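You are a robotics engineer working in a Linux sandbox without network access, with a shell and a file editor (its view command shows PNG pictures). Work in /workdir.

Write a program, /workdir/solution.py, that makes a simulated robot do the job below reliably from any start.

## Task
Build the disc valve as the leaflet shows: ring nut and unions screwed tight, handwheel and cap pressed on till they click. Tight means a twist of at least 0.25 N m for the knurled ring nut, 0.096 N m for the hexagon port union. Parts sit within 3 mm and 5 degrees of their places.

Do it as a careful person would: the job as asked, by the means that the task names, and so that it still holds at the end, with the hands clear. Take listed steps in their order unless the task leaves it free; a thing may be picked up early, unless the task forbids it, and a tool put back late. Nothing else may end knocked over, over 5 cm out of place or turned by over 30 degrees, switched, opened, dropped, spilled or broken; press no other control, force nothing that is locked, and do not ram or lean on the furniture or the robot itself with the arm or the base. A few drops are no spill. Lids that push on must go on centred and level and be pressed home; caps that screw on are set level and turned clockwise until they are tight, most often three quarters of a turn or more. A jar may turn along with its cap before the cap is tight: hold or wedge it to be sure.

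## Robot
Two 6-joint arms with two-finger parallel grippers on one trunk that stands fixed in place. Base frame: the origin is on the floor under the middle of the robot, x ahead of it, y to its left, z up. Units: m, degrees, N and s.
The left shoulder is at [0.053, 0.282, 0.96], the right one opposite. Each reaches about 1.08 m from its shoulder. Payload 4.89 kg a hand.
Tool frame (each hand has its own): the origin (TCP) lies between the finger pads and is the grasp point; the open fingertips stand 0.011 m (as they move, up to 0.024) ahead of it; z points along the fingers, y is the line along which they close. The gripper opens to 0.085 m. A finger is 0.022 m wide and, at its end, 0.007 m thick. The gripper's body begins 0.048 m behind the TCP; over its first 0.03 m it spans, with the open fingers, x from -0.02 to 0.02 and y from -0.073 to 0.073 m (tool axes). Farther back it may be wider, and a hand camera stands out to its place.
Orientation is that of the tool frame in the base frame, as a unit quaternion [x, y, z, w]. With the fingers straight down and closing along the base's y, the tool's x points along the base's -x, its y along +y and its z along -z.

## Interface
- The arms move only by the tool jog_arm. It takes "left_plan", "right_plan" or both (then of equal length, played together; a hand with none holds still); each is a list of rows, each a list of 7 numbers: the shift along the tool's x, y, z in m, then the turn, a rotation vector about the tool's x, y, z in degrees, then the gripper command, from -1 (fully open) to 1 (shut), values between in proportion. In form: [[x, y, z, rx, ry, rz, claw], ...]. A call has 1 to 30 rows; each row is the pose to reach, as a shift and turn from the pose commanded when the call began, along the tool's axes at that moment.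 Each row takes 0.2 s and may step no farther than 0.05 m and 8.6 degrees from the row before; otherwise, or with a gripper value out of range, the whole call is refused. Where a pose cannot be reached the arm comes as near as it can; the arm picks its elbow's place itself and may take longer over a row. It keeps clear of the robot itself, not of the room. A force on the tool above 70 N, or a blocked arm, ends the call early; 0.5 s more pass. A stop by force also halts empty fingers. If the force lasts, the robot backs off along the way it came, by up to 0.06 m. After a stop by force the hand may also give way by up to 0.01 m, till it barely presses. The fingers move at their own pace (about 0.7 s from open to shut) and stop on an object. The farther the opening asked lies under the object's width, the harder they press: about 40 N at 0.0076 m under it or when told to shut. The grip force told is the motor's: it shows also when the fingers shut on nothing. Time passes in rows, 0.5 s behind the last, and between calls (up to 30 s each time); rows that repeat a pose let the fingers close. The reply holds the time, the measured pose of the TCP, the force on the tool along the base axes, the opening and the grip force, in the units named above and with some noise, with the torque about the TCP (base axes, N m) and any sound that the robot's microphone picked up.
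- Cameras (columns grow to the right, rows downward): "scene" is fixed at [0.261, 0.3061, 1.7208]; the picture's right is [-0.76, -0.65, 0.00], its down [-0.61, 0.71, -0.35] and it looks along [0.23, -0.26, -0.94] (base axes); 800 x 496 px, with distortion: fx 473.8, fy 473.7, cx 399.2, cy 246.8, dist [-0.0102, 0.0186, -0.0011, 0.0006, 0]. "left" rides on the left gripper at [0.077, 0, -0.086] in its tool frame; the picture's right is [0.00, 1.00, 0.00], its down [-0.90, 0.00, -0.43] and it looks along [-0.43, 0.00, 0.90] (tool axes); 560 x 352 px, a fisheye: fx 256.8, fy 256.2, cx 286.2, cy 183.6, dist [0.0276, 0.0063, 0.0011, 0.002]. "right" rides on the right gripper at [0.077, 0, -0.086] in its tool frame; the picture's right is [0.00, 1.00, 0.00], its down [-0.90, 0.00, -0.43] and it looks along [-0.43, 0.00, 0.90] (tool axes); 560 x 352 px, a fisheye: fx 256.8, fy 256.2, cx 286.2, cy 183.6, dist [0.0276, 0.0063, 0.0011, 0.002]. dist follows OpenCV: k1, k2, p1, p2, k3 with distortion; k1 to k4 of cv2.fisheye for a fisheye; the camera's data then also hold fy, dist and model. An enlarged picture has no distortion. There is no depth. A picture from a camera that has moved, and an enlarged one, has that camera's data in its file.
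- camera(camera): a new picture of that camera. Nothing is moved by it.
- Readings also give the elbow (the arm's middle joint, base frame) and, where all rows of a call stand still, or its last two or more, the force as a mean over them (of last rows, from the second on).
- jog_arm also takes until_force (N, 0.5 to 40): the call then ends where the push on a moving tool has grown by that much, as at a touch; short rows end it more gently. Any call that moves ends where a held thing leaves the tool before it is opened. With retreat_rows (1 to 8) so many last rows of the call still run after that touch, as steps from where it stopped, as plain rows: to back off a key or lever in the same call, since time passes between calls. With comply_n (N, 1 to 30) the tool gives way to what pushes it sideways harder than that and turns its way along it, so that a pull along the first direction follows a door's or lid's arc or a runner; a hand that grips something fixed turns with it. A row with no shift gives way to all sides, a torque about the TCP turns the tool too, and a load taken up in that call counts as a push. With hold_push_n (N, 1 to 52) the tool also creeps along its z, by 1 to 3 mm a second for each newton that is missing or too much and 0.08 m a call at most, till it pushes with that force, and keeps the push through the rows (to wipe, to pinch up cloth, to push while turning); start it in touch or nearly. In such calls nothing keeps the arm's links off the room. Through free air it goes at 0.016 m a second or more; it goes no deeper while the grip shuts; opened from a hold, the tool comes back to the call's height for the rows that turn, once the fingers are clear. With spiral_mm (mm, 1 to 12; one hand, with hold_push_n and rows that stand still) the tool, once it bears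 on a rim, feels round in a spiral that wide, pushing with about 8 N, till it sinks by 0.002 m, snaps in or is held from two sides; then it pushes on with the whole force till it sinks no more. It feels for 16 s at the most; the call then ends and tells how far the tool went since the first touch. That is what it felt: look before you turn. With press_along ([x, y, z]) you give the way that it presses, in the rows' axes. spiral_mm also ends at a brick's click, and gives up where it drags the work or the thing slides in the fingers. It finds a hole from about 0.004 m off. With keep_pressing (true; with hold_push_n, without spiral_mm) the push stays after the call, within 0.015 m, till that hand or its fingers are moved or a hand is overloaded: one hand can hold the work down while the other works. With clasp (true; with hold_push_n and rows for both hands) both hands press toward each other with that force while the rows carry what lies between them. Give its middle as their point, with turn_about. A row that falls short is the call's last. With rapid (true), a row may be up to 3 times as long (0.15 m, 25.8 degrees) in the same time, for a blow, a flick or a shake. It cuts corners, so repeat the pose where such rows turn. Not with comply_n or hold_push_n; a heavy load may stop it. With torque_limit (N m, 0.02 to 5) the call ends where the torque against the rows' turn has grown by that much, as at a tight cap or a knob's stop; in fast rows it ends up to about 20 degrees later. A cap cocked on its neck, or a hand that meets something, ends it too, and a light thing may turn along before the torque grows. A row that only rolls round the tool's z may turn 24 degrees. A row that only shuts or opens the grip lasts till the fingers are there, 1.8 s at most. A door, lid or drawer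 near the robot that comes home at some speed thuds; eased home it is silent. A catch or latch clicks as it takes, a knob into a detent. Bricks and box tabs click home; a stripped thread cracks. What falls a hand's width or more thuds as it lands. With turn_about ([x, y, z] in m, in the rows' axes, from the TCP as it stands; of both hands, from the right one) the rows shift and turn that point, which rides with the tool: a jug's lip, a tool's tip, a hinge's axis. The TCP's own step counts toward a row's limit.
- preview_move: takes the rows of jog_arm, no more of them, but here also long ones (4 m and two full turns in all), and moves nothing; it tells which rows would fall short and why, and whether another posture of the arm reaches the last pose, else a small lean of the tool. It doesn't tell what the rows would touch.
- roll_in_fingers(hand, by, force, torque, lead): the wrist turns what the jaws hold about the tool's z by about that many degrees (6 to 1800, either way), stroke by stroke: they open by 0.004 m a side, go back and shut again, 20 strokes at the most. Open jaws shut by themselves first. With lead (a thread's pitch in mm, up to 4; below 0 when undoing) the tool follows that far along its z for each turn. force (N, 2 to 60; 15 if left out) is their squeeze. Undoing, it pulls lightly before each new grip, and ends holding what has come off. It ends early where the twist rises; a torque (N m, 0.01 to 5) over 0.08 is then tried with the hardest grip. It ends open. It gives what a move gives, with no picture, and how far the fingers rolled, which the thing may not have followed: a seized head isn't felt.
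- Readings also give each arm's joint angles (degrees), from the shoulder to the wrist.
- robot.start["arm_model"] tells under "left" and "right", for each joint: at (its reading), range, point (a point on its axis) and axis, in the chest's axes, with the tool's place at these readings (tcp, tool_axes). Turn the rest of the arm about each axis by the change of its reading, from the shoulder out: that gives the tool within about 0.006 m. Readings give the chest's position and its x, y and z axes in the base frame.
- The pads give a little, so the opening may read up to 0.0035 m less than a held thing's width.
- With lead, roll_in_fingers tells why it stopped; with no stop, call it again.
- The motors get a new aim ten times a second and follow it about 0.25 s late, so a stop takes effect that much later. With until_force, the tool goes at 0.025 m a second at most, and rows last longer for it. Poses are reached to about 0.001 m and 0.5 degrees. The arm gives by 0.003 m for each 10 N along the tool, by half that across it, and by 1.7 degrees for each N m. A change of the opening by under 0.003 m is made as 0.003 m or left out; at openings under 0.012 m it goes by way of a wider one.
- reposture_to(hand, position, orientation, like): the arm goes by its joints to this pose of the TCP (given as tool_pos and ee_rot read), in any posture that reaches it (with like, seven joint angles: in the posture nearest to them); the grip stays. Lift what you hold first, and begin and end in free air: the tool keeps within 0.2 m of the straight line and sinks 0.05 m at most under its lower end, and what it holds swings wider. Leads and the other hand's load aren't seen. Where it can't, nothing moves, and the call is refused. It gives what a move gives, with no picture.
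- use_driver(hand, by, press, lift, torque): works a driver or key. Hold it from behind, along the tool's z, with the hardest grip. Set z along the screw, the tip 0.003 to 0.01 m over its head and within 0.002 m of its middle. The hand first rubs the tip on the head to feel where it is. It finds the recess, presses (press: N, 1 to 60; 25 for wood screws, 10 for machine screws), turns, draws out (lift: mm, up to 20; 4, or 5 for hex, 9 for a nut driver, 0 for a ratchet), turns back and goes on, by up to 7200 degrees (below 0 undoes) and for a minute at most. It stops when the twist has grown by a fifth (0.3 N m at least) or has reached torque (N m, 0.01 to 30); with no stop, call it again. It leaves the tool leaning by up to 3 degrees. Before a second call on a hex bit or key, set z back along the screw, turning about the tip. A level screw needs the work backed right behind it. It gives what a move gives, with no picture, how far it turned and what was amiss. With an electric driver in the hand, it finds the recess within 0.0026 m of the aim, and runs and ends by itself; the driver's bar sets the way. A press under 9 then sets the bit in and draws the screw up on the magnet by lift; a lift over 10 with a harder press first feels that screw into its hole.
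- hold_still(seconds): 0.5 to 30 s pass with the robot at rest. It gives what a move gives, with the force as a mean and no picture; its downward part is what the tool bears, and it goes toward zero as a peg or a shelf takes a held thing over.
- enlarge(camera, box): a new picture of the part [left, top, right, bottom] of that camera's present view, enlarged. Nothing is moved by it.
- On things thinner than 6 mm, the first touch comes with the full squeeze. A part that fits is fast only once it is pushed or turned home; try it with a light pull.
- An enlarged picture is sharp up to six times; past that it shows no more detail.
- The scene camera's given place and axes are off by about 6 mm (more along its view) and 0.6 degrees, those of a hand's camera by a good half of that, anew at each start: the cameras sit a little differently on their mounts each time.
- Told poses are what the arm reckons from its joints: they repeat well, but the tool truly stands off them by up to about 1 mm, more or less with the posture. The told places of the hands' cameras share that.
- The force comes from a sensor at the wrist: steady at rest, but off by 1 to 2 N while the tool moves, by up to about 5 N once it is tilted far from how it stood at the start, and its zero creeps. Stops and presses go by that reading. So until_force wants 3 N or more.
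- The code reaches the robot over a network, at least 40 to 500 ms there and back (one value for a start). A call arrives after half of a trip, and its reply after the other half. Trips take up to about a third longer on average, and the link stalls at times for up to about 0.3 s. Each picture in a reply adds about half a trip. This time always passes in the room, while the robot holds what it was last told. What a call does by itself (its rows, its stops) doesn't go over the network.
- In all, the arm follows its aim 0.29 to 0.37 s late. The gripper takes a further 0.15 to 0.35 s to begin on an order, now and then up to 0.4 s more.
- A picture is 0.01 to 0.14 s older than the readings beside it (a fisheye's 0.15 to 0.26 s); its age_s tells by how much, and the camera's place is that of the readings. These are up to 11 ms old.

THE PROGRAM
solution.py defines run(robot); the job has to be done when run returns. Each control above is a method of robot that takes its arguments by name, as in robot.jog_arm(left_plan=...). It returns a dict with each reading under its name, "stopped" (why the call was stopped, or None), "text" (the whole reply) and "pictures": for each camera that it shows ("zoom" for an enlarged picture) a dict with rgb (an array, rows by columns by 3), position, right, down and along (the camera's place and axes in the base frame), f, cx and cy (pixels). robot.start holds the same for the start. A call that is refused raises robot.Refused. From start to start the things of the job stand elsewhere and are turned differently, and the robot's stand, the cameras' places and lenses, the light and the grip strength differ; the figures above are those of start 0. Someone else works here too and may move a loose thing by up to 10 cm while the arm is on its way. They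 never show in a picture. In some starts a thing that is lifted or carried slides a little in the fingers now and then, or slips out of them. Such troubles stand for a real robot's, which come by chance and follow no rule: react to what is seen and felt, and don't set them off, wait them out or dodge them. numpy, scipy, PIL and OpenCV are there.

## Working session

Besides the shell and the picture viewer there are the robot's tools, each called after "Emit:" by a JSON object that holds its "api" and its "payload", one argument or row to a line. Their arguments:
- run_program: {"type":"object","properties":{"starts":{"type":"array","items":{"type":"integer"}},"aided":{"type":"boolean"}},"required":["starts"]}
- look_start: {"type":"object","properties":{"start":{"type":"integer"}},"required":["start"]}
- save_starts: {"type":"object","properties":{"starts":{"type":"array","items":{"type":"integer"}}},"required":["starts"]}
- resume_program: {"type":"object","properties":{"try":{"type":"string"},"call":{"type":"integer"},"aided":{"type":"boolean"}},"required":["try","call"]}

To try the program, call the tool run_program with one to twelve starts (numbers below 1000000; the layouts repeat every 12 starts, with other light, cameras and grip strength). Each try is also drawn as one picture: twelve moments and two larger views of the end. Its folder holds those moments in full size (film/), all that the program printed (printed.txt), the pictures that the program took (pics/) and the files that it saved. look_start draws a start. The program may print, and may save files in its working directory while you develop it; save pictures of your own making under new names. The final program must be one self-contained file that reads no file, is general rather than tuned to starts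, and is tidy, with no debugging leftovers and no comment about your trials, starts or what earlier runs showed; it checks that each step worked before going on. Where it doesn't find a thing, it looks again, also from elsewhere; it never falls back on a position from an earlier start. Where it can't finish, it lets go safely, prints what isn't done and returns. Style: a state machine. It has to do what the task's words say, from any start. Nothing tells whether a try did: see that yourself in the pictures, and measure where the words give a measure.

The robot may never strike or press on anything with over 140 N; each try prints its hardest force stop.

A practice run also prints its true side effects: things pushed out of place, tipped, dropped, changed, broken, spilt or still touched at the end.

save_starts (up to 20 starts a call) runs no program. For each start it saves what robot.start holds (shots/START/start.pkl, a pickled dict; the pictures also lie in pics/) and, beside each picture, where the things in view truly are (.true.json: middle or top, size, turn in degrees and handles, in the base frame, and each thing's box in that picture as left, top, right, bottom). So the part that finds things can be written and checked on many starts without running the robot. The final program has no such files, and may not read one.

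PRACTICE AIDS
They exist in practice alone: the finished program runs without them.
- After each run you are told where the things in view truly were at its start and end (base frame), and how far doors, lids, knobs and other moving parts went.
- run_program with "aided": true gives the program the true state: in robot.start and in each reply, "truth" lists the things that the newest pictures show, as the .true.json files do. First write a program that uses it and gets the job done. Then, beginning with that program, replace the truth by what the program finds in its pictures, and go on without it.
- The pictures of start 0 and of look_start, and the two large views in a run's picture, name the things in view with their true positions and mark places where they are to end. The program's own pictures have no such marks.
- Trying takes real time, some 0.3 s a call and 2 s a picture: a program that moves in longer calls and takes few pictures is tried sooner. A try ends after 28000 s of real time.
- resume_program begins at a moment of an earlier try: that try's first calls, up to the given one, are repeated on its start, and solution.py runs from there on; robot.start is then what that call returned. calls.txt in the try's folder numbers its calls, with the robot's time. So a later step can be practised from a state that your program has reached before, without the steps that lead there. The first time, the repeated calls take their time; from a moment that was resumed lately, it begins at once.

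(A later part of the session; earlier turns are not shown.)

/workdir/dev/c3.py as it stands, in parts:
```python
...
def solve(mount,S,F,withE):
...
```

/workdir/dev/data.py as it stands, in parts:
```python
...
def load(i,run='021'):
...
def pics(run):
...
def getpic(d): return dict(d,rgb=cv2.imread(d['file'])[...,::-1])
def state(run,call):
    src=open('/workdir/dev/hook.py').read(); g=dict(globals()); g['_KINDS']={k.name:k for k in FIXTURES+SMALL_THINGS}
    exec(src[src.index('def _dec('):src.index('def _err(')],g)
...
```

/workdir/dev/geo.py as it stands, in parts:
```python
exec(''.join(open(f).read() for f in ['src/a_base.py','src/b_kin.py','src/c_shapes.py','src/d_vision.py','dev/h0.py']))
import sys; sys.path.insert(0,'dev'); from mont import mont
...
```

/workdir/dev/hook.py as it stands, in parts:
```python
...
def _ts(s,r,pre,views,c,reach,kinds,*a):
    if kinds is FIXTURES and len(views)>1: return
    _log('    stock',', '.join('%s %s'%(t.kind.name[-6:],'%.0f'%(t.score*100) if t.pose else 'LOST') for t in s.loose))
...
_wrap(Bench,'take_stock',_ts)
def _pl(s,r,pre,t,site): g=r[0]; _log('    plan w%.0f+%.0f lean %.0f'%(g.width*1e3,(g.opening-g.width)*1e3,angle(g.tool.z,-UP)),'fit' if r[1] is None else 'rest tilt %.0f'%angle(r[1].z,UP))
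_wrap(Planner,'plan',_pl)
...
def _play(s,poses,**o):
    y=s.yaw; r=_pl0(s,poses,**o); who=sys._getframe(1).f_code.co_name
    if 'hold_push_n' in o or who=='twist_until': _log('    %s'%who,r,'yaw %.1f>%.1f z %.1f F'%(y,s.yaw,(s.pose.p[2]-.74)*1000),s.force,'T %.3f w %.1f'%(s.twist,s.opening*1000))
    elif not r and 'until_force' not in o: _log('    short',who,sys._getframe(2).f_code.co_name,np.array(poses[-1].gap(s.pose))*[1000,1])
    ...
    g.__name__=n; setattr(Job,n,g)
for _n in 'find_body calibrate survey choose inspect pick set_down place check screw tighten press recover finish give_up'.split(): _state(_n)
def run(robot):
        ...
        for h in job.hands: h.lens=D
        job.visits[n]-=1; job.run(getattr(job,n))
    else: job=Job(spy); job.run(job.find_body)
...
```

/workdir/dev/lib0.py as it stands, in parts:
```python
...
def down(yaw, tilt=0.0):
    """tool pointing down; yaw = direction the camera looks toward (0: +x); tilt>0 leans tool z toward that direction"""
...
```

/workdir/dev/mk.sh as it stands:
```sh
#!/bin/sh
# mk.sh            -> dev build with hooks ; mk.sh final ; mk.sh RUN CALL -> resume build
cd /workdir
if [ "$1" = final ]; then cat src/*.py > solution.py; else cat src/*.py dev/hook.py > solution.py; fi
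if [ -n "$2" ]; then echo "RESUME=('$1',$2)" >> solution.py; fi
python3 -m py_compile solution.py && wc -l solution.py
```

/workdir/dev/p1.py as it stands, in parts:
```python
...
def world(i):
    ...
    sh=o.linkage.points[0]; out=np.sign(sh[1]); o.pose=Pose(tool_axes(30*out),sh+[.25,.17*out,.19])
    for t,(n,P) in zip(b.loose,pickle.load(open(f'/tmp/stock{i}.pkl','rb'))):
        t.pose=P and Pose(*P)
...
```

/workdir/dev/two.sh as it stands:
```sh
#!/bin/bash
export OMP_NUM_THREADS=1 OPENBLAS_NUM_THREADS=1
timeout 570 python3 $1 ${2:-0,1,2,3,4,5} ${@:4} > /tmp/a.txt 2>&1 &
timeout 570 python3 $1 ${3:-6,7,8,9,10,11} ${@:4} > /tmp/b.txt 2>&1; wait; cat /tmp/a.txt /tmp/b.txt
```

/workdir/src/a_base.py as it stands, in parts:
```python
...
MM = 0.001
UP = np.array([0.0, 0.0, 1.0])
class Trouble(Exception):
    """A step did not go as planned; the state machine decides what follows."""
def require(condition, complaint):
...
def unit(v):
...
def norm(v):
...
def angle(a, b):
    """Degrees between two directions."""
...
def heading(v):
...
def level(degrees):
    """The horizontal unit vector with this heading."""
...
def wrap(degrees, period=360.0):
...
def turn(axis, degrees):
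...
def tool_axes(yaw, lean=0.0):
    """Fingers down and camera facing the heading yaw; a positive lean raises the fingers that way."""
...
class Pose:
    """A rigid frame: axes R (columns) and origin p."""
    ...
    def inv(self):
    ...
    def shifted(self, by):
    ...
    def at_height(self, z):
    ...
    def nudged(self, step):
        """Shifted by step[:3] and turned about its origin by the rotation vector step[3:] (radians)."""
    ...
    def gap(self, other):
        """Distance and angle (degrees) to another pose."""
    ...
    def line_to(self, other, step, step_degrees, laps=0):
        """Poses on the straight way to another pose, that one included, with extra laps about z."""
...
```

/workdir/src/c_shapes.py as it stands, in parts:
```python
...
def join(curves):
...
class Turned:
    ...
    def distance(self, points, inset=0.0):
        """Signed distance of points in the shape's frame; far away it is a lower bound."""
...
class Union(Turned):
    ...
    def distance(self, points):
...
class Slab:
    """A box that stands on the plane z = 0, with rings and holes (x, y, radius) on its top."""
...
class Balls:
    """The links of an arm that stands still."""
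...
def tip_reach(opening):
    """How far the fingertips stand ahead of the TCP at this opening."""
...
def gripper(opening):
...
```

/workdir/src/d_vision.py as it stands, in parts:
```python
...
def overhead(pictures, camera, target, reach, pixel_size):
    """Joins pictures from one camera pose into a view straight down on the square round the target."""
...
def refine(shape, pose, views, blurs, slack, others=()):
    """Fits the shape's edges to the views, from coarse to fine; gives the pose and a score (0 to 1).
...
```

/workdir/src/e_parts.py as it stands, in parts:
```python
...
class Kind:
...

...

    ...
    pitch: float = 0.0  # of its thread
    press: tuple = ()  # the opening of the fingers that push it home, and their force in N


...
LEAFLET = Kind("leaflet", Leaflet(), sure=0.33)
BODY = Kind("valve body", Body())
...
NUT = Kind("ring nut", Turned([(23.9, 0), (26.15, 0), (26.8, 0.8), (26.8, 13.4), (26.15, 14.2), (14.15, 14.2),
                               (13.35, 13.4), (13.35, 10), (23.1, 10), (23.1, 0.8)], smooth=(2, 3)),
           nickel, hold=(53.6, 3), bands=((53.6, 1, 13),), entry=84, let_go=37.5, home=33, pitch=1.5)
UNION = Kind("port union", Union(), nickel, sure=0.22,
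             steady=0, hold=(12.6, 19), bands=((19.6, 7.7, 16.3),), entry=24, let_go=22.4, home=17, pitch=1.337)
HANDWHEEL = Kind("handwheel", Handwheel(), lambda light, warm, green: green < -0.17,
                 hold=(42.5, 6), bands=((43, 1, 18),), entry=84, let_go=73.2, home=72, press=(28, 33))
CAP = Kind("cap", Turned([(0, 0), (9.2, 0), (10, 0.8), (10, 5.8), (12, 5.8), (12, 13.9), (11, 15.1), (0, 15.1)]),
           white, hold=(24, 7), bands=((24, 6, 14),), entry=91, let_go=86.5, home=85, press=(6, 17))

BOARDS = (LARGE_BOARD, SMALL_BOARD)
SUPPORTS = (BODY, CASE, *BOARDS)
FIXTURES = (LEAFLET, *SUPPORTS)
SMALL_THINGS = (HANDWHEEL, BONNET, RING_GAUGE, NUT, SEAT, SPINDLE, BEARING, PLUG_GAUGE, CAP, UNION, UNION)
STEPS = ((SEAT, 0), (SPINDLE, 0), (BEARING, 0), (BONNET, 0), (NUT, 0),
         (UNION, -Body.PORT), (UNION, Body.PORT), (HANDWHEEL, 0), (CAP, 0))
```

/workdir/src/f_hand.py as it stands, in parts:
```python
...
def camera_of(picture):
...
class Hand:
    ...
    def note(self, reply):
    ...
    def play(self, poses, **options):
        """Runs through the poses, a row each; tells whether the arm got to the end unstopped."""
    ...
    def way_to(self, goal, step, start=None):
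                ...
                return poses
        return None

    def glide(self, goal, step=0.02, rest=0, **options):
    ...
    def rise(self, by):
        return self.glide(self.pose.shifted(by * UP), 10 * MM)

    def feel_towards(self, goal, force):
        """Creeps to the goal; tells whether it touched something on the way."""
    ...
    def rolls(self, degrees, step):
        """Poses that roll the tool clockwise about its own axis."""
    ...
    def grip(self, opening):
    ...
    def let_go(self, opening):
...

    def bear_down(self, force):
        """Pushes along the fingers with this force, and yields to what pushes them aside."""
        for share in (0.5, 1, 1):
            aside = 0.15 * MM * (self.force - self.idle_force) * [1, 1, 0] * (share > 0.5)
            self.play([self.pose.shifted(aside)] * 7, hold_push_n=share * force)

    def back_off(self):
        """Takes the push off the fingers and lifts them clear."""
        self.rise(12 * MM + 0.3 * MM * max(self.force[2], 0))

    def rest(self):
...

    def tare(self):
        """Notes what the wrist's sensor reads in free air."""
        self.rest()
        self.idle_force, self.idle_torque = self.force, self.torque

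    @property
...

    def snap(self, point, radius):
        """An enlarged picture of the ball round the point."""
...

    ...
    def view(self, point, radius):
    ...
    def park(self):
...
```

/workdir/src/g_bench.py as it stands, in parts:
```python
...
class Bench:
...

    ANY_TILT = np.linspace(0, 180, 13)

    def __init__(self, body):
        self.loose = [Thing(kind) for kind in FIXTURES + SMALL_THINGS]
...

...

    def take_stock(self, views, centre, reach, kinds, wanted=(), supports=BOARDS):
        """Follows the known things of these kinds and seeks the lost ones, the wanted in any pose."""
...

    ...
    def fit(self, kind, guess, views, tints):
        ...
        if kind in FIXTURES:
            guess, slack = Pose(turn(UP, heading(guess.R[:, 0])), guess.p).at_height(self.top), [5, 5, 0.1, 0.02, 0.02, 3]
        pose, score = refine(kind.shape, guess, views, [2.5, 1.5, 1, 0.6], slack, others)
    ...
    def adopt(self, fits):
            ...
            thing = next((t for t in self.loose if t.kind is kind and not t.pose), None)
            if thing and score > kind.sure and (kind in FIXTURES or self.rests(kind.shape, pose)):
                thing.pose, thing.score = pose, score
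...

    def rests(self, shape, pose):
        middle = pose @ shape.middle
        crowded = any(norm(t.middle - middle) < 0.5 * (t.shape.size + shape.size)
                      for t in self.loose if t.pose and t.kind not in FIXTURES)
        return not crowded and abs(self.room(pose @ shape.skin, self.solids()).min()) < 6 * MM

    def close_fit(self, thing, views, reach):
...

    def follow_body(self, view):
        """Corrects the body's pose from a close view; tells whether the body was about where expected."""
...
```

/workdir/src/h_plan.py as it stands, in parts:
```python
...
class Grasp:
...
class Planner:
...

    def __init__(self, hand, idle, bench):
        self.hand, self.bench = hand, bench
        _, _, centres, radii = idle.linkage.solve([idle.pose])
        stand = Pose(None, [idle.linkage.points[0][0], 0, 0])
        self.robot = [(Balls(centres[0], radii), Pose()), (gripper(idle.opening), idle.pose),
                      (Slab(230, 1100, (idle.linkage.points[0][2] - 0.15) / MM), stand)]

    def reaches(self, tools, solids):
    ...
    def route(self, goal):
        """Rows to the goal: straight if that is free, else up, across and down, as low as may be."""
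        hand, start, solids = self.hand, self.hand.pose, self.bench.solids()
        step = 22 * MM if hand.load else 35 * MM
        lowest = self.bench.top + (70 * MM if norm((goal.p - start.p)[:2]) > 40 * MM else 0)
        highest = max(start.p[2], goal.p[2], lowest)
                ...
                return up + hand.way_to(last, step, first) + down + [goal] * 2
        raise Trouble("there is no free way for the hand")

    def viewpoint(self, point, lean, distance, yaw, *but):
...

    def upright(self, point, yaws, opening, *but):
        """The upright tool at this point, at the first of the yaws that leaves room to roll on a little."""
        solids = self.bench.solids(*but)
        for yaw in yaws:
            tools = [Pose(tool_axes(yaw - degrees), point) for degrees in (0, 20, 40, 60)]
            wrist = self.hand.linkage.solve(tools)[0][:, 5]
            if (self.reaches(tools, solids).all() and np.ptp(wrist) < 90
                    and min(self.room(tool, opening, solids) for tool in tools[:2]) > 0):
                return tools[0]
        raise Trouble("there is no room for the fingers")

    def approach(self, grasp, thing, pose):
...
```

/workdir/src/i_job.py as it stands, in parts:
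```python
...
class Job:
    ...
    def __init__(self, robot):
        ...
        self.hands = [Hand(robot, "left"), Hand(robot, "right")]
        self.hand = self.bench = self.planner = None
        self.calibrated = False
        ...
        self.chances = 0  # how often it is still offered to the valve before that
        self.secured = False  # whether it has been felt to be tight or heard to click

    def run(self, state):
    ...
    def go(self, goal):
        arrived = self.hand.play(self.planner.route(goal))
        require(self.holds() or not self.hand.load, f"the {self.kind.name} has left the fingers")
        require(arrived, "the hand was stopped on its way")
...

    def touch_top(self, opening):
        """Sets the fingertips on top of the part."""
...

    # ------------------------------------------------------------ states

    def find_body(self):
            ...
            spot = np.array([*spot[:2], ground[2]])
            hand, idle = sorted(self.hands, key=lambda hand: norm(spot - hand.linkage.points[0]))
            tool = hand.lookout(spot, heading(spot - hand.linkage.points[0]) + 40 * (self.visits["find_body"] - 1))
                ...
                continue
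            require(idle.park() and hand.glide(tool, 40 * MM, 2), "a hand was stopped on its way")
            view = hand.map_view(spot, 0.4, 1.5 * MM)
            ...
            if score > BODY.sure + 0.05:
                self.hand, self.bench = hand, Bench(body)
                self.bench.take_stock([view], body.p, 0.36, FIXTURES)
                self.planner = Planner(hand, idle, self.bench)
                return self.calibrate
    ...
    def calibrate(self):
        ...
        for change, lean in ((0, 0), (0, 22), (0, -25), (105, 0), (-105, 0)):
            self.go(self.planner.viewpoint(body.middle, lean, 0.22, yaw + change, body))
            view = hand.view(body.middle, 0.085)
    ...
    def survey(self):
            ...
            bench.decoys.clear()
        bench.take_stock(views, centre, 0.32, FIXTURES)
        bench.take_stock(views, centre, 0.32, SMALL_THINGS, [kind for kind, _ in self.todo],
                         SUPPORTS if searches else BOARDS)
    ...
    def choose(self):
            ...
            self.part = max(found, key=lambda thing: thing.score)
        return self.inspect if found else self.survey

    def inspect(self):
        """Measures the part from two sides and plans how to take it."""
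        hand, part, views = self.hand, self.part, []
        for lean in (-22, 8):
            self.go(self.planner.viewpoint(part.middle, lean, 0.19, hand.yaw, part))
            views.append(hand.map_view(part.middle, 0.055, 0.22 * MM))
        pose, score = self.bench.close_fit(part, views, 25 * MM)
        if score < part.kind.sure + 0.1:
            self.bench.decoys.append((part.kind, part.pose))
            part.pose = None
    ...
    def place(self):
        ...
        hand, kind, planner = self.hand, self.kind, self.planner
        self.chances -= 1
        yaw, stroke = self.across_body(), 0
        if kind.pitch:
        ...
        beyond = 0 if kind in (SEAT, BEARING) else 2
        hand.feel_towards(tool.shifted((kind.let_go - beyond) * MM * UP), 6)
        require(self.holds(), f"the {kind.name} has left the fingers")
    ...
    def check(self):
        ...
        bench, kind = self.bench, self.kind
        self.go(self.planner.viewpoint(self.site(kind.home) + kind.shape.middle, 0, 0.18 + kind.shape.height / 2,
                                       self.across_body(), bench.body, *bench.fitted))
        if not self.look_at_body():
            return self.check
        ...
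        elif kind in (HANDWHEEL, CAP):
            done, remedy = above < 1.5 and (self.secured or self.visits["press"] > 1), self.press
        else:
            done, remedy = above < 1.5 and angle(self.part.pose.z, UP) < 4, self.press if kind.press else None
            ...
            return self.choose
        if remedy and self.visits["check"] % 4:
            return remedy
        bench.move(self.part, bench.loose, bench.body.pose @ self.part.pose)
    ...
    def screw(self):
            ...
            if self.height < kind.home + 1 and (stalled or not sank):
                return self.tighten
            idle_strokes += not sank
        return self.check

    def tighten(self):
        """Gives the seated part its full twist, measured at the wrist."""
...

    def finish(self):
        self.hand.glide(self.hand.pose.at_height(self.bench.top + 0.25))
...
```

```bash
cd /workdir && python3 - <<'E'
import re
p='src/g_bench.py'; s=open(p).read()
s=s.replace('''    def take_stock(self, views, centre''','''    def align(self, view, things):
        """Corrects the camera of a far view, so that it shows these things where they are known to be."""
        known, seen = [], []
        for thing in (thing for thing in things if thing.pose):
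            pose, score = refine(thing.shape, thing.pose, [view], [4, 2.5, 1.5, 1, 0.6], self.LEVEL, self.solids(thing))
            if score > thing.kind.sure and pose.gap(thing.pose)[0] < 8 * MM:
                marks = thing.shape.skin[::math.ceil(len(thing.shape.skin) / 8)]
                marks = marks[marks[:, 2] < 50 * MM]
                known += list(thing.pose @ marks)
                seen += list(unit(view.camera.inv @ (pose @ marks)))
        if known:
            view.camera = solve_camera(view.camera, np.array(known), np.array(seen))

    def take_stock(self, views, centre''')
s=s.replace('''    ANY_TILT = np.linspace(0, 180, 13)
''','''    ANY_TILT = np.linspace(0, 180, 13)
    LEVEL = [5, 5, 0.1, 0.02, 0.02, 3]  # the slack of a thing that stands flat on the bench top
''')
s=s.replace('''.at_height(self.top), [5, 5, 0.1, 0.02, 0.02, 3]''','''.at_height(self.top), self.LEVEL''')
open(p,'w').write(s)
p='src/d_vision.py'; s=open(p).read()
s+='''

def solve_camera(camera, points, rays):
    """The camera's pose, near the given one, from which the points lie on these rays of its frame."""
    def misses(x):
        local = camera.nudged(x).inv @ points
        return np.concatenate([np.cross(local, rays).ravel(), 0.4 * x[:3], 0.06 * x[3:]]) / MM

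    return camera.nudged(optimize.least_squares(misses, np.zeros(6), loss="soft_l1", f_scale=0.5, x_scale=MM).x)
'''
open(p,'w').write(s)
E
cat > dev/a1.py <<'E'
exec(open('/workdir/dev/data.py').read())
import tracemalloc
run=sys.argv[2] if len(sys.argv)>2 else '022_start0'
L=open(f'/workdir/runs/{run}/log.txt').read()
calls=[int(c) for c in re.findall(r'== survey .*? call (\d+)',L)]
C=[l.split() for l in open(f'/workdir/runs/{run}/calls.txt')]; enl=[int(c[0]) for c in C if c[-1]=='enlarge']; P=pics(run); assert len(P)==len(enl)
byc=dict(zip(enl,P))
for k in map(int,sys.argv[1].split(',')):
    c=calls[k]; job=state(run,c); b=job.bench; h=job.hand; t0=time.time()
    if not b.body.pose: continue
    S=[getpic(byc[e]) for e in enl if e>c][:8]
    centre=np.array([*np.mean(b.footholds,axis=0),b.top])+0.12*(job.searches>1)*level(137*job.searches)
    V=[]
    for T in (S[:4],S[4:]):
        tool=camera_of(T[0])@h.told_mount.inv; v=overhead(T,tool@h.mount,centre,.32,.00065); v.blockers=[(gripper(h.opening),tool)]; V.append(v)
    def show(tag):
        for v in V:
            o=[]
            for t in b.loose:
                if t.pose and t.kind in FIXTURES:
                    p,s=refine(t.shape,t.pose,[v],[4,2.5,1.5,1,.6],b.LEVEL,b.solids(t)); o.append('%s %.0f (%.1f %.1f %.2f)'%(KN[t.kind],s*100,*((p.p-t.pose.p)[:2]*1000),heading(p.R[:,0])-heading(t.pose.R[:,0])))
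            print('  ',tag,', '.join(o))
    print(c); show('pre')
    c0=[v.camera for v in V]
    b.align(V[0],[b.body]); b.take_stock(V[:1],centre,.32,FIXTURES[:1]+FIXTURES[2:]); b.align(V[1],[t for t in b.loose if t.kind in FIXTURES])
    print('   cam',[np.round(np.array(a.gap(v.camera))*[1000,1],2) for a,v in zip(c0,V)])
    show('post')
    b.take_stock(V,centre,.32,FIXTURES); b.take_stock(V,centre,.32,SMALL_THINGS,[k for k,_ in job.todo],SUPPORTS if job.searches else BOARDS)
    print('   %.0fs'%(time.time()-t0),', '.join('%s %s'%(KN[t.kind],'%.0f'%(t.score*100) if t.pose else 'LOST') for t in b.loose),flush=True)
E
dev/two.sh dev/a1.py 0,1,2,3 4,5,6,9
```

```text
17
   pre leaflet 68 (-0.6 -3.8 -0.28), body 72 (0.2 0.7 -0.04), case 46 (3.6 -2.0 -0.25), big 64 (-1.0 -5.1 0.33), small 50 (1.1 -5.2 -0.11)
   pre leaflet 69 (-3.1 -6.7 -0.12), body 72 (-2.2 -1.8 -0.11), case 50 (-2.4 -8.3 -0.15), big 62 (-3.0 -7.3 0.51), small 49 (-1.1 -7.0 -0.02)
   cam [array([0.07, 0.08]), array([0.54, 0.23])]
   post leaflet 68 (-0.0 -0.0 0.00), body 74 (0.0 0.0 -0.01), case 88 (0.0 0.0 0.00), big 69 (-0.0 -0.0 0.00), small 57 (-0.0 -0.0 -0.00)
   post leaflet 68 (-0.6 -0.8 0.08), body 72 (0.0 -0.1 -0.08), case 82 (0.0 0.1 -0.01), big 65 (-0.0 -0.1 0.15), small 53 (-0.0 0.0 0.06)
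   18s leaflet 67, body 70, case 85, big 67, small 54, wheel 65, bonnet 59, ring 49, nut 76, seat 64, spindle 55, bearing 69, plug 46, cap 58, union 43, union 39
27
   pre leaflet 69 (-0.4 0.6 0.09), body 58 (-0.3 -0.7 0.13), case 89 (-0.8 -0.6 -0.03), big 72 (0.5 0.4 0.07), small 63 (-0.1 -0.4 -0.00)
   pre leaflet 66 (-1.4 -4.4 0.20), body 74 (-1.9 -3.9 0.19), case 57 (-2.2 -3.8 0.06), big 74 (-0.5 -2.9 0.01), small 67 (-1.3 -3.3 -0.04)
   cam [array([0.07, 0.13]), array([1.15, 0.37])]
   post leaflet 69 (0.0 -0.0 -0.00), body 59 (-0.0 0.0 0.02), case 89 (0.0 0.0 0.00), big 72 (-0.0 -0.0 0.00), small 63 (0.0 0.0 0.00)
   post leaflet 67 (0.1 -1.4 -0.01), body 74 (-0.3 -0.2 0.07), case 60 (-0.1 -0.1 0.05), big 75 (0.1 0.3 -0.11), small 68 (0.1 0.2 -0.03)
   29s leaflet 61, body 66, case 74, big 73, small 66, wheel 64, bonnet 59, ring 47, nut 78, seat 69, spindle 51, bearing 70, plug 48, cap 67, union 47, union 56
37
   pre leaflet 66 (-3.1 -2.4 0.49), body 70 (-0.8 -3.7 -0.13), case 73 (-1.1 -3.8 -0.06), big 76 (-0.3 -1.8 -0.09), small 44 (0.1 -2.5 0.05)
   pre leaflet 65 (-0.8 -3.0 0.60), body 56 (-0.2 -4.3 -0.02), case 68 (-1.1 -4.3 0.01), big 69 (-0.1 -2.8 0.10), small 42 (0.1 -3.3 0.16)
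   cam [array([0.31, 0.37]), array([3.14, 0.16])]
   post leaflet 69 (0.0 0.0 -0.00), body 68 (-0.1 -0.1 -0.02), case 84 (0.0 0.0 0.00), big 77 (0.0 0.0 0.01), small 44 (0.0 0.0 0.00)
   post leaflet 66 (1.8 0.2 0.04), body 55 (0.5 0.2 -0.05), case 74 (-0.1 -0.1 -0.03), big 69 (-0.2 -0.5 0.15), small 44 (-0.0 -0.0 -0.07)
   28s leaflet 56, body 60, case 80, big 71, small 43, wheel 57, bonnet 66, ring LOST, nut 69, seat 67, spindle 39, bearing 62, plug LOST, cap 51, union 45, union 22
294
   pre leaflet 65 (0.6 2.2 -0.09), body 75 (0.2 0.7 -0.00), case 87 (0.9 3.5 -0.04), big 77 (1.0 2.9 -0.06), small 49 (0.4 3.3 0.08)
   pre leaflet 68 (-2.2 -0.2 0.14), body 74 (-2.2 -1.3 -0.13), case 72 (-1.7 1.8 0.00), big 75 (-1.2 0.8 0.18), small 53 (-2.2 1.5 0.09)
   cam [array([0.07, 0.08]), array([0.51, 0.21])]
   post leaflet 64 (0.0 0.0 -0.00), body 73 (0.0 0.0 -0.03), case 88 (0.0 0.0 0.00), big 77 (0.0 0.0 -0.00), small 49 (-0.0 0.0 0.01)
   post leaflet 69 (-0.5 -0.5 0.07), body 76 (-0.0 -0.2 -0.15), case 73 (-0.0 0.0 -0.01), big 72 (0.1 -0.0 0.17), small 53 (0.0 0.1 0.08)
   9s leaflet 65, body 74, case 81, big 74, small 51, wheel 52, ring 51, plug 45, cap 56, union 38
304
   pre leaflet 65 (-0.2 1.0 -0.10), body 54 (-1.0 -0.6 0.12), case 90 (-0.9 -0.7 -0.06), big 71 (0.1 0.9 0.06), small 65 (0.5 0.9 0.07)
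   pre leaflet 66 (-1.1 -4.1 0.16), body 70 (-2.4 -4.3 0.09), case 55 (-2.4 -4.0 0.04), big 74 (-0.5 -2.7 0.09), small 69 (-0.4 -2.3 0.07)
   cam [array([0.1 , 0.15]), array([0.97, 0.45])]
   post leaflet 65 (0.0 0.0 -0.00), body 54 (-0.0 -0.0 0.03), case 90 (-0.0 -0.0 0.00), big 71 (0.0 -0.0 -0.01), small 65 (0.0 0.0 0.00)
   post leaflet 68 (0.1 -1.2 0.08), body 74 (-0.4 -0.3 -0.10), case 59 (-0.3 -0.2 -0.01), big 74 (0.2 0.2 -0.10), small 69 (0.2 0.3 -0.03)
   27s leaflet 61, body 64, case 74, big 72, small 68, wheel 64, ring 48, plug 43, cap 66, union LOST
331
   pre leaflet 83 (-0.6 -1.5 0.08), body 75 (-1.3 -1.0 -0.17), case 87 (-0.4 -0.8 -0.09), big 82 (-1.0 -1.2 -0.00), small 49 (-1.2 -0.8 0.02)
   pre leaflet 70 (2.3 -0.9 -0.05), body 54 (2.1 -0.2 -0.01), case 89 (2.7 0.2 -0.00), big 78 (2.8 0.5 0.07), small 46 (2.9 0.6 0.24)
   cam [array([0.3 , 0.18]), array([1.05, 0.18])]
   post leaflet 80 (0.5 -0.3 0.18), body 75 (-0.1 -0.1 -0.07), case 87 (0.0 -0.0 -0.00), big 81 (0.0 -0.0 0.00), small 49 (-0.0 -0.0 0.00)
   post leaflet 71 (0.3 -0.9 0.04), body 57 (-0.2 -0.4 0.06), case 90 (-0.1 -0.2 0.04), big 78 (0.2 0.4 0.03), small 48 (0.2 0.4 0.08)
   12s leaflet 73, body 68, case 88, big 77, small 48, wheel 66, ring 45, plug 48, cap 92, union 44
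392
   pre leaflet 67 (-0.6 1.9 0.09), body 70 (-2.0 2.0 -0.05), case 89 (-2.0 2.0 -0.05), big 77 (-1.8 1.6 -0.18), small 60 (-2.9 2.3 -0.34)
   pre leaflet 67 (-3.3 -1.2 0.33), body 67 (-4.3 -0.4 -0.20), case 76 (-4.2 -0.1 -0.05), big 77 (-3.8 -0.9 0.02), small 57 (-5.1 0.1 -0.43)
   cam [array([0.26, 0.28]), array([1.46, 0.29])]
   post leaflet 65 (0.0 -0.0 -0.00), body 73 (-0.0 0.0 -0.01), case 89 (-0.0 -0.0 -0.00), big 78 (0.0 -0.0 0.01), small 61 (-0.0 -0.0 -0.00)
   post leaflet 67 (-0.7 -0.8 0.15), body 74 (-0.1 -0.2 -0.11), case 81 (-0.1 0.0 -0.04), big 76 (0.1 -0.0 0.18), small 56 (0.1 0.1 -0.05)
   7s leaflet 65, body 73, case 85, big 77, small 57, wheel 63, ring 48, plug 44, cap 59, union 40
```

```bash
cd /workdir && grep -n -E "held|TROUBLE|heard|== (pick|place|set_down)|left the tool" runs/022_start1/log.txt | cut -c1-170 | head -120; cat runs/022_start1/printed.txt | tail -20 | cut -c1-250
```

```text
17:  79.0 == pick seat call 31 real 126 rss 385
20:  90.0 == place seat call 36 real 142 rss 385
21:  94.1     held True 0.73 f010 [-0.3  0.3  0.6] 0.1 deg w 35.5  true d[-0.  -0.  -0.4] tilt 0
30: 112.0 == pick spindle call 50 real 183 rss 385
33: 122.7 == place spindle call 55 real 195 rss 385
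34: 126.6     held True 0.58 f016 [ 1.1  0.7 -0.3] 0.2 deg w 12.2  true d[-0.5  0.3 -0.5] tilt 0
44: 147.8 == pick bearing call 69 real 243 rss 385
47: 158.4 == place bearing call 74 real 256 rss 385
48: 162.1     held True 0.63 f022 [-0.4 -0.4  0.2] 0.1 deg w 16.6  true d[ 0.3 -0.7 -0.7] tilt 0
57: 183.3 == pick bonnet call 88 real 311 rss 385
60: 206.2 == set_down bonnet call 93 real 334 rss 385
61: 212.5     held True 0.67 f028 [ 1.   0.5 -1.5] 2.0 deg w 29.1  true d[-0.4  0.1  1.2] tilt 114
67: 227.0 == pick bonnet call 103 real 381 rss 385
70: 242.3 == set_down bonnet call 108 real 398 rss 385
71: 247.0     held True 0.78 f031 [ 0.3 -0.2  0.7] 0.4 deg w 40.3  true d[-0.7  0.  -0.2] tilt 24
77: 260.4 == pick bonnet call 118 real 429 rss 385
80: 271.2 == place bonnet call 123 real 441 rss 385
81: 275.3     held True 0.72 f034 [-0.7 -0.1  0.2] 0.4 deg w 23.7  true d[-0.2  0.2  0.1] tilt 1
91: 298.0 == pick ring nut call 137 real 489 rss 385
94: 309.7 == place ring nut call 142 real 503 rss 385
95: 318.1     held True 0.70 f040 [-0.1  0.  -1.1] 0.3 deg w 54.1  true d[-0.  -0.5  0. ] tilt 0
131: 461.5    ! jog_arm stopped in row 3 (left hand): the held thing left the tool; the commanded pose is now the measured one
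134: 463.0    ! jog_arm stopped in row 3 (left hand): the held thing left the tool; the commanded pose is now the measured one
136: 463.0 TROUBLE the hand was stopped on its way
147: 499.1 == pick port union call 222 real 965 rss 385
150: 517.5 == set_down port union call 227 real 982 rss 385
151: 522.5     held True 0.58 f055 [-0.3  0.1  1. ] 0.6 deg w 19.5  true d[-1.9 -0.8 -0. ] tilt 0
157: 538.9 == pick port union call 237 real 1012 rss 385
160: 549.3 == place port union call 242 real 1023 rss 385
161: 560.6     held True 0.63 f058 [-0.4 -0.1  0.2] 0.0 deg w 12.5  true d[-0.6  0.5 -0.3] tilt 0
202: 737.2 == pick port union call 317 real 1371 rss 385
205: 756.8 == set_down port union call 322 real 1390 rss 385
206: 760.1     held True 0.67 f074 [-0.6  1.1  0.3] 0.6 deg w 19.2  true d[-0.9  0.1 -0.7] tilt 91
212: 775.1 == pick port union call 332 real 1424 rss 385
215: 793.5 == set_down port union call 337 real 1444 rss 385
216: 798.0     held True 0.64 f077 [-0.1 -0.2  0.4] 0.5 deg w 19.5  true d[-0.  -0.2 -0. ] tilt 0
222: 812.9 == pick port union call 347 real 1473 rss 385
225: 823.3 == place port union call 352 real 1483 rss 385
226: 826.9     held True 0.62 f080 [-0.5  0.2  0. ] 0.4 deg w 12.5  true d[-0.9  0.6 -0.5] tilt 0
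264:1001.6 == pick handwheel call 423 real 1763 rss 385
267:1012.8 == place handwheel call 428 real 1773 rss 385
268:1016.7     held True 0.75 f096 [-0.9 -0.2  0.8] 0.3 deg w 41.9  true d[-0.6 -0.2 -0.5] tilt 0
279:1047.0    ! jog_arm  heard: snap
282:1051.0    ! jog_arm stopped in row 3 (left hand): the held thing left the tool; the commanded pose is now the measured one
290:1061.9 == pick cap call 453 real 1870 rss 385
293:1072.4 == place cap call 458 real 1881 rss 385
294:1077.3     held True 0.58 f104 [-0.1 -0.2 -0.2] 0.1 deg w 23.7  true d[-0.6 -0.3 -0.2] tilt 0
302:1100.1    ! jog_arm stopped in row 5 (left hand): the force on the tool changed by as much as was asked; the commanded pose now li heard: snap
334:1158.2 == pick cap call 503 real 2039 rss 385
337:1168.8 == place cap call 508 real 2048 rss 385
338:1171.0     held True 0.53 f116 [-1.   0.1  1.8] 0.7 deg w 23.7  true d[-0.6  0.7 -1.5] tilt 0
342:1177.1     held True 0.55 f119 [ 0.2  0.  -0.3] 0.2 deg w 23.7  true d[-0.4  0.5 -0.8] tilt 0
346:1182.7     held True 0.54 f122 [-0.1 -0.   0.1] 0.1 deg w 23.7  true d[-0.6  0.4 -0.8] tilt 0
350:1188.7     held True 0.55 f125 [ 0.  0. -0.] 0.0 deg w 23.7  true d[-1.   0.7 -1. ] tilt 1
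354:1188.7 TROUBLE the cap does not stay lined up
360:1229.8    ! jog_arm  heard: pop, thud
check: the hand was stopped on its way
place: the cap does not stay lined up
Not done: cap
clock 1496.2 calls 678 real 2666 rss 497
```

```bash
cd /workdir && cp -r src /tmp/src_022 && python3 - <<'E'
def sub(p,*pairs):
    s=open(p).read()
    for a,b in pairs:
        assert s.count(a)==1,(p,a,s.count(a)); s=s.replace(a,b)
    open(p,'w').write(s)

sub('src/e_parts.py',
('''    press: tuple = ()  # the opening of the fingers that push it home, and their force in N
''','''    wrench: tuple = ()  # like hold, for the last twist
    twist: float = 0.0  # the torque (N m) that it gets then
    press: tuple = ()  # the opening of the fingers that push it home, and their force in N
'''),
('''entry=84, let_go=37.5, home=33, pitch=1.5)''','''entry=84, let_go=37.5, home=33,
           pitch=1.5, wrench=(53.6, 3), twist=0.37)'''),
('''nickel, sure=0.22,
             steady=0, hold=(12.6, 19), bands=((19.6, 7.7, 16.3),), entry=24, let_go=22.4, home=17, pitch=1.337)''',
'''nickel, sure=0.22, steady=0, hold=(12.6, 19), bands=((19.6, 7.7, 16.3),),
             entry=24, let_go=22.4, home=17, pitch=1.337, wrench=(17, 9), twist=0.125)'''),
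('home=72, press=(28, 33))','home=72, press=(8, 33))'),
('entry=91, let_go=86.5, home=85, press=(6, 17))','entry=91, let_go=87.5, home=86.5, press=(6, 17))'))

sub('src/f_hand.py',
('''        return self.glide(self.pose.shifted(by * UP), 10 * MM)
''','''        """Goes straight up; where the hand has pressed, that takes more than one try."""
        goal = self.pose.shifted(by * UP)
        return any(self.glide(goal, 10 * MM) for _ in range(3))
'''),
('''    def bear_down(self, force):
        """Pushes along the fingers with this force, and yields to what pushes them aside."""
        for share in (0.5, 1, 1):
            aside = 0.15 * MM * (self.force - self.idle_force) * [1, 1, 0] * (share > 0.5)
            self.play([self.pose.shifted(aside)] * 7, hold_push_n=share * force)

    def back_off(self):
        """Takes the push off the fingers and lifts them clear."""
        self.rise(12 * MM + 0.3 * MM * max(self.force[2], 0))
''','''    def bear_down(self, force, **options):
        """Pushes down with this force, yielding to what pushes the fingers aside; tells whether it bears."""
        for share in (0.5, 1, 1):
            aside = 0.15 * MM * (self.force - self.idle_force) * [1, 1, 0] * (share > 0.5)
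            self.play([self.pose.shifted(aside)] * 7, hold_push_n=share * force,
                      press_along=(-self.pose.R[2]).tolist(), **options)
        return (self.force - self.idle_force)[2] > 0.6 * force
'''),
('''    def tare(self):
        """Notes what the wrist's sensor reads in free air."""
        self.rest()
        self.idle_force, self.idle_torque = self.force, self.torque
''','''    def tare(self, count=1):
        """Notes what the wrist's sensor reads in free air, as the mean of so many readings."""
        readings = []
        for _ in range(count):
            self.rest()
            readings.append((self.force, self.torque))
        self.idle_force, self.idle_torque = np.mean(readings, axis=0)
'''))

sub('src/g_bench.py',
('''    def follow_body(self, view):''','''    def follow_neighbours(self, thing, views):
        """Corrects the poses of what stands next to the thing, from close views of it."""
        for other in self.loose:
            if (other.pose and other is not thing and other.kind not in (LEAFLET, BODY)
                    and other.shape.distance(other.pose.inv @ thing.middle) < 38 * MM):
                slack = [1.5, 1.5, 0.1, 0.02, 0.02, 0.2] if other.kind in FIXTURES else [1.5, 1.5, 1.5, 3, 3, 3]
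                pose, score = refine(other.shape, other.pose, views, [2.5, 1.5, 1, 0.6], slack, self.solids(other))
                if score > other.kind.sure + 0.1:
                    other.pose = pose

    def follow_body(self, view):'''),
('''                marks = thing.shape.skin[::math.ceil(len(thing.shape.skin) / 8)]
                marks = marks[marks[:, 2] < 50 * MM]
''','''                marks = thing.shape.skin[::math.ceil(len(thing.shape.skin) / 8)]
'''),
('''    def align(self, view, things):
        """Corrects the camera of a far view, so that it shows these things where they are known to be."""
        known, seen = [], []
        for thing in (thing for thing in things if thing.pose):
''','''    def align(self, view, kinds):
        """Corrects the camera of a far view, so that it shows such things where they are known to be."""
        known, seen = [], []
        for thing in (thing for thing in self.loose if thing.pose and thing.kind in kinds):
'''),
('''    def rests(self, shape, pose):
        middle = pose @ shape.middle
        crowded = any(norm(t.middle - middle) < 0.5 * (t.shape.size + shape.size)
                      for t in self.loose if t.pose and t.kind not in FIXTURES)
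        return not crowded and abs(self.room(pose @ shape.skin, self.solids()).min()) < 6 * MM
''','''    def rests(self, thing, pose):
        """Whether at this pose the thing would lie on something, and in nothing."""
        shape = thing.shape
        crowded = any(norm(t.middle - pose @ shape.middle) < 0.5 * (t.shape.size + shape.size)
                      for t in self.loose if t.pose and t.kind not in FIXTURES and t is not thing)
        return not crowded and abs(self.room(pose @ shape.skin, self.solids(thing)).min()) < 6 * MM
'''),
('self.rests(kind.shape, pose))','self.rests(thing, pose))'))

sub('src/h_plan.py',
('''    def __init__(self, hand, idle, bench):
        self.hand, self.bench = hand, bench
        _, _, centres, radii = idle.linkage.solve([idle.pose])
        stand = Pose(None, [idle.linkage.points[0][0], 0, 0])
        self.robot = [(Balls(centres[0], radii), Pose()), (gripper(idle.opening), idle.pose),
                      (Slab(230, 1100, (idle.linkage.points[0][2] - 0.15) / MM), stand)]
''','''    def __init__(self, hand, bench, other, tools):
        """Plans for one hand, while the other hand may be at any of these tool poses."""
        self.hand, self.bench = hand, bench
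        _, _, links, radii = other.linkage.solve(tools)
        x, _, z = other.linkage.points[0]
        self.robot = [(Slab(230, 1100, (z - 0.15) / MM), Pose(None, [x, 0, 0]))]
        self.robot += [(Balls(centres, radii), Pose()) for centres in links]
        self.robot += [(gripper(other.opening), tool) for tool in tools]
'''),
('''        """Rows to the goal: straight if that is free, else up, across and down, as low as may be."""''',
 '''        """Rows to the goal: straight if that is free, else up, across and down, as low as may be; or None."""'''),
('''        raise Trouble("there is no free way for the hand")
''','''        return None
'''),
('(70 * MM if norm','(90 * MM if norm'),
('''    def upright(self, point, yaws, opening, *but):
        """The upright tool at this point, at the first of the yaws that leaves room to roll on a little."""
        solids = self.bench.solids(*but)
        for yaw in yaws:
            tools = [Pose(tool_axes(yaw - degrees), point) for degrees in (0, 20, 40, 60)]
            wrist = self.hand.linkage.solve(tools)[0][:, 5]
            if (self.reaches(tools, solids).all() and np.ptp(wrist) < 90
                    and min(self.room(tool, opening, solids) for tool in tools[:2]) > 0):
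                return tools[0]
        raise Trouble("there is no room for the fingers")
''','''    def uprights(self, point, yaws, opening, *but):
        """The upright tool at this point, at those of the yaws that leave room to roll on a little."""
        solids, found = self.bench.solids(*but), []
        for yaw in yaws:
            tools = [Pose(tool_axes(yaw - degrees), point) for degrees in (0, 20, 40, 60)]
            wrist = self.hand.linkage.solve(tools)[0][:, 5]
            if (self.reaches(tools, solids).all() and np.ptp(wrist) < 90
                    and min(self.room(tool, opening, solids) for tool in tools[:2]) > 0):
                found.append(tools[0])
        require(found, "there is no room for the fingers")
        return found

    def steadying(self):
        """Rows that bring the shut fingertips, leaning outwards, to 8 mm over an end of the body; or None."""
        body, solids = self.bench.body.pose, self.bench.solids()
        for lean, change, end, side, facing in itertools.product((45, 55, 35), (0, 25, -25, 50, -50), *[(1, -1)] * 3):
            R = tool_axes(heading(facing * end * body.R[:, 0]) + change, -facing * lean)
            tip = np.array([-facing * 11 * MM, 0, tip_reach(0)])
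            hover = Pose(R, body @ (np.array([52 * end, 14 * side, 32]) * MM) - R @ tip)
            entry = hover.shifted(0.03 * UP - 0.07 * hover.z)
            last = entry.line_to(hover, 10 * MM, 8)
            if self.is_free([hover.shifted(-4 * MM * UP)], solids, 2 * MM) and self.is_free(last, solids, 4 * MM):
                way = self.route(entry)
                if way and self.is_free(way, solids, 8 * MM):
                    return way + last + [hover] * 2
        return None
'''))

s=open('src/i_job.py').read()
a=s.index('    def tighten(self):'); b=s.index('    def finish(self):')
s=s[:a]+'''    def line_up(self):
        """Brings the fingers over the seated part's grip. For the nut, the other hand holds the body down."""
        hand, helper, kind, body = self.hand, self.helper, self.kind, self.bench.body.pose
        width, tips = (size * MM for size in kind.wrench)
        along = heading(body.R[:, 0])
        yaws = along + (heading(self.part.pose.R[:, 0]) + np.arange(0, 360, 60) if kind is UNION
                        else 15 + np.arange(0, 360, 30))
        hand.grip(width + (7 if kind is UNION else 10) * MM)
        tools = self.planner.uprights(self.site(self.height) + (tips + tip_reach(width)) * UP,
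                                      sorted(yaws, key=lambda yaw: abs(wrap(yaw - 15 - along, 180))),
                                      hand.opening, self.part)
        tool, way = self.plan_help(tools) if kind is NUT else (tools[0], None)
        self.grasp = Grasp(tool, width, hand.opening, tool.shifted(24 * MM * UP))
        self.go(self.grasp.hover)
        if way:
            self.way_back = way[::-1] + [helper.pose] * 3
            require(helper.play(way), "the other hand was stopped on its way")
            helper.tare()
            require(helper.feel_towards(way[-1].shifted(-12 * MM * UP), 4) and helper.bear_down(20, keep_pressing=True),
                    "the other hand does not bear on the valve body")
        return self.tighten

    def tighten(self):
        """Gives the seated part its full twist, measured at the wrist.

        Where the body is not held and may turn along, the hand pushes it onto the bench meanwhile.
        """
        hand, kind, grasp = self.hand, self.kind, self.grasp
        hand.tare(4)
        require(not hand.feel_towards(grasp.tool, 8), f"the fingers met something above the {kind.name}")
        hand.grip(0)
        require(abs(hand.opening - grasp.width) < 3 * MM, f"the fingers did not shut on the {kind.name}")
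        if self.way_back or kind is UNION and self.visits["tighten"] == 1:
            self.secured = hand.twist_to(kind.twist)
        else:
            self.secured = hand.twist_to(kind.twist, hold_push_n=12 if kind is NUT else 7)
        hand.grip(grasp.opening)
        self.withdraw_helper()
        hand.rise(20 * MM)
        return self.check

    def press(self):
        """Pushes the part home with the fingertips, harder at each try."""
        hand, (opening, force) = self.hand, self.kind.press
        hand.grip(opening * MM)
        top = self.site(self.height) + (self.kind.shape.height + tip_reach(hand.opening)) * UP
        tool = self.planner.uprights(top, self.across_body() + np.array([0, 180, 90, 270]), hand.opening,
                                     self.bench.body, *self.bench.fitted)[0]
        self.go(tool.shifted(8 * MM * UP))
        hand.tare()
        require(hand.feel_towards(tool.shifted(-4 * MM * UP), 4) and abs(hand.pose.p[2] - top[2]) < 3 * MM,
                f"the top of the {self.kind.name} was not felt")
        hand.bear_down(min(force * (0.8 + 0.2 * self.visits["press"]), 42))
        hand.rise(15 * MM)
        self.secured = hand.clicks > 0 or self.visits["press"] > 2
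        return self.check

    def recover(self):
        """Gets the hands clear after trouble, and finds out what has become of the part."""
        hand, bench = self.hand, self.bench
        if not self.calibrated:
            return self.find_body
        hand.rest()
        if hand.load and not self.holds():
            over_site = bench.body.pose and norm((hand.pose @ hand.held.p - self.site())[:2]) < 6 * MM
            if over_site:
                self.leave_on_valve(self.kind.let_go)
            else:
                hand.let_go(hand.opening + 6 * MM)
                bench.move(self.part, bench.loose)
        elif not hand.load and hand.claw == 1:
            hand.grip(hand.opening + 6 * MM)
        self.withdraw_helper()
        hand.rise(40 * MM)
        return self.survey

'''+s[b:]
a=s.index('    def touch_top(self'); b=s.index('    # ------------------------------------------------------------ states')
s=s[:a]+'''    def plan_help(self, tools):
        """The first of the tool poses that lets the other hand get to the body, and that hand's way there."""
        self.helper.grip(0)
        for tool in tools[:6]:
            swept = [tool.shifted(24 * MM * UP)] + [tool @ Pose(turn(UP, degrees)) for degrees in (0, 20, 40)]
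            if way := Planner(self.helper, self.bench, self.hand, swept).steadying():
                return tool, way
        return tools[0], None

    def withdraw_helper(self):
        """Takes the other hand back along the way that it came."""
        if self.way_back:
            helper, way = self.helper, self.way_back
            helper.rise(8 * MM)
            nearest = int(np.argmin([pose.gap(helper.pose)[0] for pose in way[:-1]]))
            require(helper.glide(way[nearest]) and helper.play(way[nearest:]), "the other hand cannot get back")
            self.way_back = None

'''+s[b:]
open('src/i_job.py','w').write(s)
sub('src/f_hand.py',
('''    def snap(self, point, radius):''','''    def twist_to(self, torque, **options):
        """Turns clockwise in small steps until the twist has reached the torque; tells whether it about did."""
        twists = collections.deque([0.0] * 4, maxlen=4)
        for _ in range(20):
            require(self.play(self.rolls(2, 2) * 4, **options), "the hand was stopped in turning")
            twists.append(self.twist)
            if twists[-1] > 1.35 * torque or np.mean(twists) > torque:
                return True
        return np.mean(twists) > 0.87 * torque

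    def snap(self, point, radius):'''))
sub('src/i_job.py',
('self.hand = self.bench = self.planner = None','self.hand = self.helper = self.bench = self.planner = None'),
('''        self.secured = False  # whether it has been felt to be tight or heard to click
''','''        self.secured = False  # whether it has been felt to be tight or pressed home
        self.way_back = None  # of the other hand, while that is at the valve
'''),
('''        arrived = self.hand.play(self.planner.route(goal))
''','''        require(way := self.planner.route(goal), "there is no free way for the hand")
        arrived = self.hand.play(way)
'''),
('''            hand, idle = sorted(''','''            hand, helper = sorted('''),
('require(idle.park() and','require(helper.park() and'),
('''                self.hand, self.bench = hand, Bench(body)
''','''                self.hand, self.helper, self.bench = hand, helper, Bench(body)
'''),
('Planner(hand, idle, self.bench)','Planner(hand, self.bench, helper, [helper.pose])'),
('lean, 0.22, yaw + change, body))','lean, 0.205, yaw + change, body))'),
('''        bench.take_stock(views, centre, 0.32, FIXTURES)
''','''        bench.align(views[0], [BODY])
        bench.take_stock(views[:1], centre, 0.32, SUPPORTS)
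        bench.align(views[1], SUPPORTS)
        bench.take_stock(views, centre, 0.32, FIXTURES)
'''),
('''        if score < part.kind.sure + 0.1:
''','''        if score < part.kind.sure + 0.1 or not self.bench.rests(part, pose):
'''),
('''            return self.inspect
        self.grasp, rest = self.planner.plan(part, self.site())
''','''            return self.inspect
        if norm(pose.p - self.site(self.kind.home)) < 2 * MM and angle(pose.z, UP) < 4:
            self.bench.move(part, self.bench.fitted, self.bench.body.pose.inv @ pose)
            return self.check
        self.bench.follow_neighbours(part, views)
        self.grasp, rest = self.planner.plan(part, self.site())
'''),
('''        self.chances -= 1
''','''        self.chances, hand.clicks = self.chances - 1, 0
'''),
('(kind.let_go - beyond) * MM * UP), 6)','(kind.let_go - beyond) * MM * UP), 9)'),
('''        self.go(self.planner.viewpoint(self.site(kind.home) + kind.shape.middle, 0, 0.18 + kind.shape.height / 2,
                                       self.across_body(), bench.body, *bench.fitted))
''','''        yaw = self.across_body() + 180 * (self.visits["check"] > 3)
        self.go(self.planner.viewpoint(self.site(kind.home) + kind.shape.middle, 0, 0.18 + kind.shape.height / 2,
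                                       yaw, bench.body, *bench.fitted))
'''),
('''            done, remedy = above < 1.5 and (self.secured or self.visits["press"] > 1), self.press
''','''            done, remedy = self.secured and above < (3 if self.hand.clicks else 1.5), self.press
'''),
('''        if remedy and self.visits["check"] % 4:
''','''        if remedy and (self.visits["check"] % 5 or above < 2):
'''),
('''                return self.tighten
            idle''','''                return self.line_up
            idle'''))
sub('dev/hook.py',
("check screw tighten","check screw line_up tighten"),
("who=='twist_until'","who=='twist_to'"),
("if kinds is FIXTURES and len(views)>1: return","if kinds is SUPPORTS or kinds is FIXTURES and len(views)>1: return"),
("        job.visits[n]-=1;","""        if not hasattr(job,'helper'):
            job.helper=[h for h in job.hands if h is not job.hand][0]; job.way_back=None; n={'tighten':'line_up'}.get(n,n); job.visits.clear()
        for h in job.hands: h.note(robot.start) if h.side+'_tool_pos' in robot.start else h.rest()
        job.visits[n]=max(job.visits[n]-1,0);"""))
E
grep -n "back_off" src/*.py; dev/mk.sh
cat > dev/a2.py <<'E'
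exec(open('/workdir/dev/data.py').read())
class Fake:
    def __init__(s,start): s.start=start
for i in map(int,sys.argv[1].split(',')):
    D=load(i); start=pickle.load(open(f'/workdir/shots/{i}/start.pkl','rb')); r=Fake(start); job=Job(r)
    b=Bench(Pose(turn(UP,heading(D['B'].R[:,0])),D['B'].p))
    for t,(n,P) in zip(b.loose,pickle.load(open(f'/tmp/stock{i}.pkl','rb'))): t.pose=P and Pose(*P)
    for k,x in STEPS[:5]:
        t=[t for t in b.loose if t.kind is k][0]; b.move(t,b.fitted,Pose(None,[0,0,k.home*MM]))
    hand,helper=sorted(job.hands,key=lambda h:norm(b.body.pose.p-h.linkage.points[0]))
    sh=helper.linkage.points[0]; out=np.sign(sh[1]); helper.pose=Pose(tool_axes(30*out),sh+[.25,.17*out,.19]); helper.opening=0; helper.claw=1
    hand.opening=.064; job.hand,job.helper,job.bench,job.part=hand,helper,b,t; job.todo=list(STEPS[4:]); job.planner=Planner(hand,b,helper,[helper.pose])
    t0=time.time(); along=heading(b.body.pose.R[:,0]); yaws=along+15+np.arange(0,360,30)
    tools=job.planner.uprights(job.site(33)+(.003+tip_reach(.0536))*UP,sorted(yaws,key=lambda yaw:abs(wrap(yaw-15-along,180))),.064,t)
    tool,way=job.plan_help(tools)
    if way:
        J,m,_,_=helper.linkage.solve(way); P=b.body.pose.inv@way[-1]
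        print(i,hand.side,b.body.pose.p[:2],'%.0f'%along,'tool',tools.index(tool),'rows',len(way),'lean %.0f'%angle(way[-1].z,-UP),'p',P.p*1000,'camup',way[-1].R[2,0]>0,'margin %.0f'%m.min(),'maxstep %.0f'%np.abs(np.diff(J,axis=0)).max(),'%.1fs'%(time.time()-t0))
    else: print(i,hand.side,b.body.pose.p[:2],'NONE',len(tools),'%.1fs'%(time.time()-t0))
E
ls shots | head -20; ls /tmp/stock*.pkl | wc -l; dev/two.sh dev/a2.py
```

```text
2156 solution.py
0
1
10
100
1001
11
12
13
14
2
20
25
3
32
37
4
49
5
6
7
12
0 left [0.5142 0.0491] -134 tool 0 rows 32 lean 45 p [61.3643 13.9401 56.914 ] camup False margin 16 maxstep 13 0.5s
1 left [0.4917 0.0019] -134 tool 0 rows 31 lean 45 p [61.3591 13.9545 56.916 ] camup False margin 11 maxstep 15 0.5s
2 right [ 0.4695 -0.0071] -136 tool 0 rows 36 lean 45 p [-61.3602  13.9245  56.9155] camup False margin 39 maxstep 7 0.4s
3 right [ 0.4667 -0.0009] 39 tool 0 rows 37 lean 45 p [61.3704 14.0589 56.9117] camup False margin 33 maxstep 7 0.4s
4 left [0.558  0.1412] -136 tool 0 rows 35 lean 45 p [61.4257 13.9983 56.8909] camup False margin 23 maxstep 9 0.5s
5 left [0.4009 0.0689] -136 tool 0 rows 33 lean 45 p [61.3522 13.9651 56.9186] camup False margin 8 maxstep 16 0.4s
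6 left [0.4646 0.0889] 47 tool 1 rows 34 lean 45 p [-61.3537  13.95    56.918 ] camup False margin 13 maxstep 13 2.1s
7 left [0.4853 0.0194] -139 tool 0 rows 32 lean 45 p [61.3316 13.8661 56.926 ] camup False margin 11 maxstep 14 0.5s
8 right [ 0.5038 -0.3511] -179 tool 2 rows 42 lean 45 p [-57.9632 -21.2312  56.9108] camup False margin 30 maxstep 9 2.0s
9 left [0.5321 0.0576] -135 tool 0 rows 33 lean 45 p [61.3814 14.0103 56.9076] camup False margin 18 maxstep 11 0.5s
10 left [0.5318 0.0591] -135 tool 0 rows 33 lean 45 p [61.347  13.9007 56.9204] camup False margin 18 maxstep 11 0.6s
11 left [0.4755 0.0269] 54 tool 1 rows 32 lean 45 p [-61.3763  14.0525  56.9095] camup False margin 11 maxstep 15 2.9s
```

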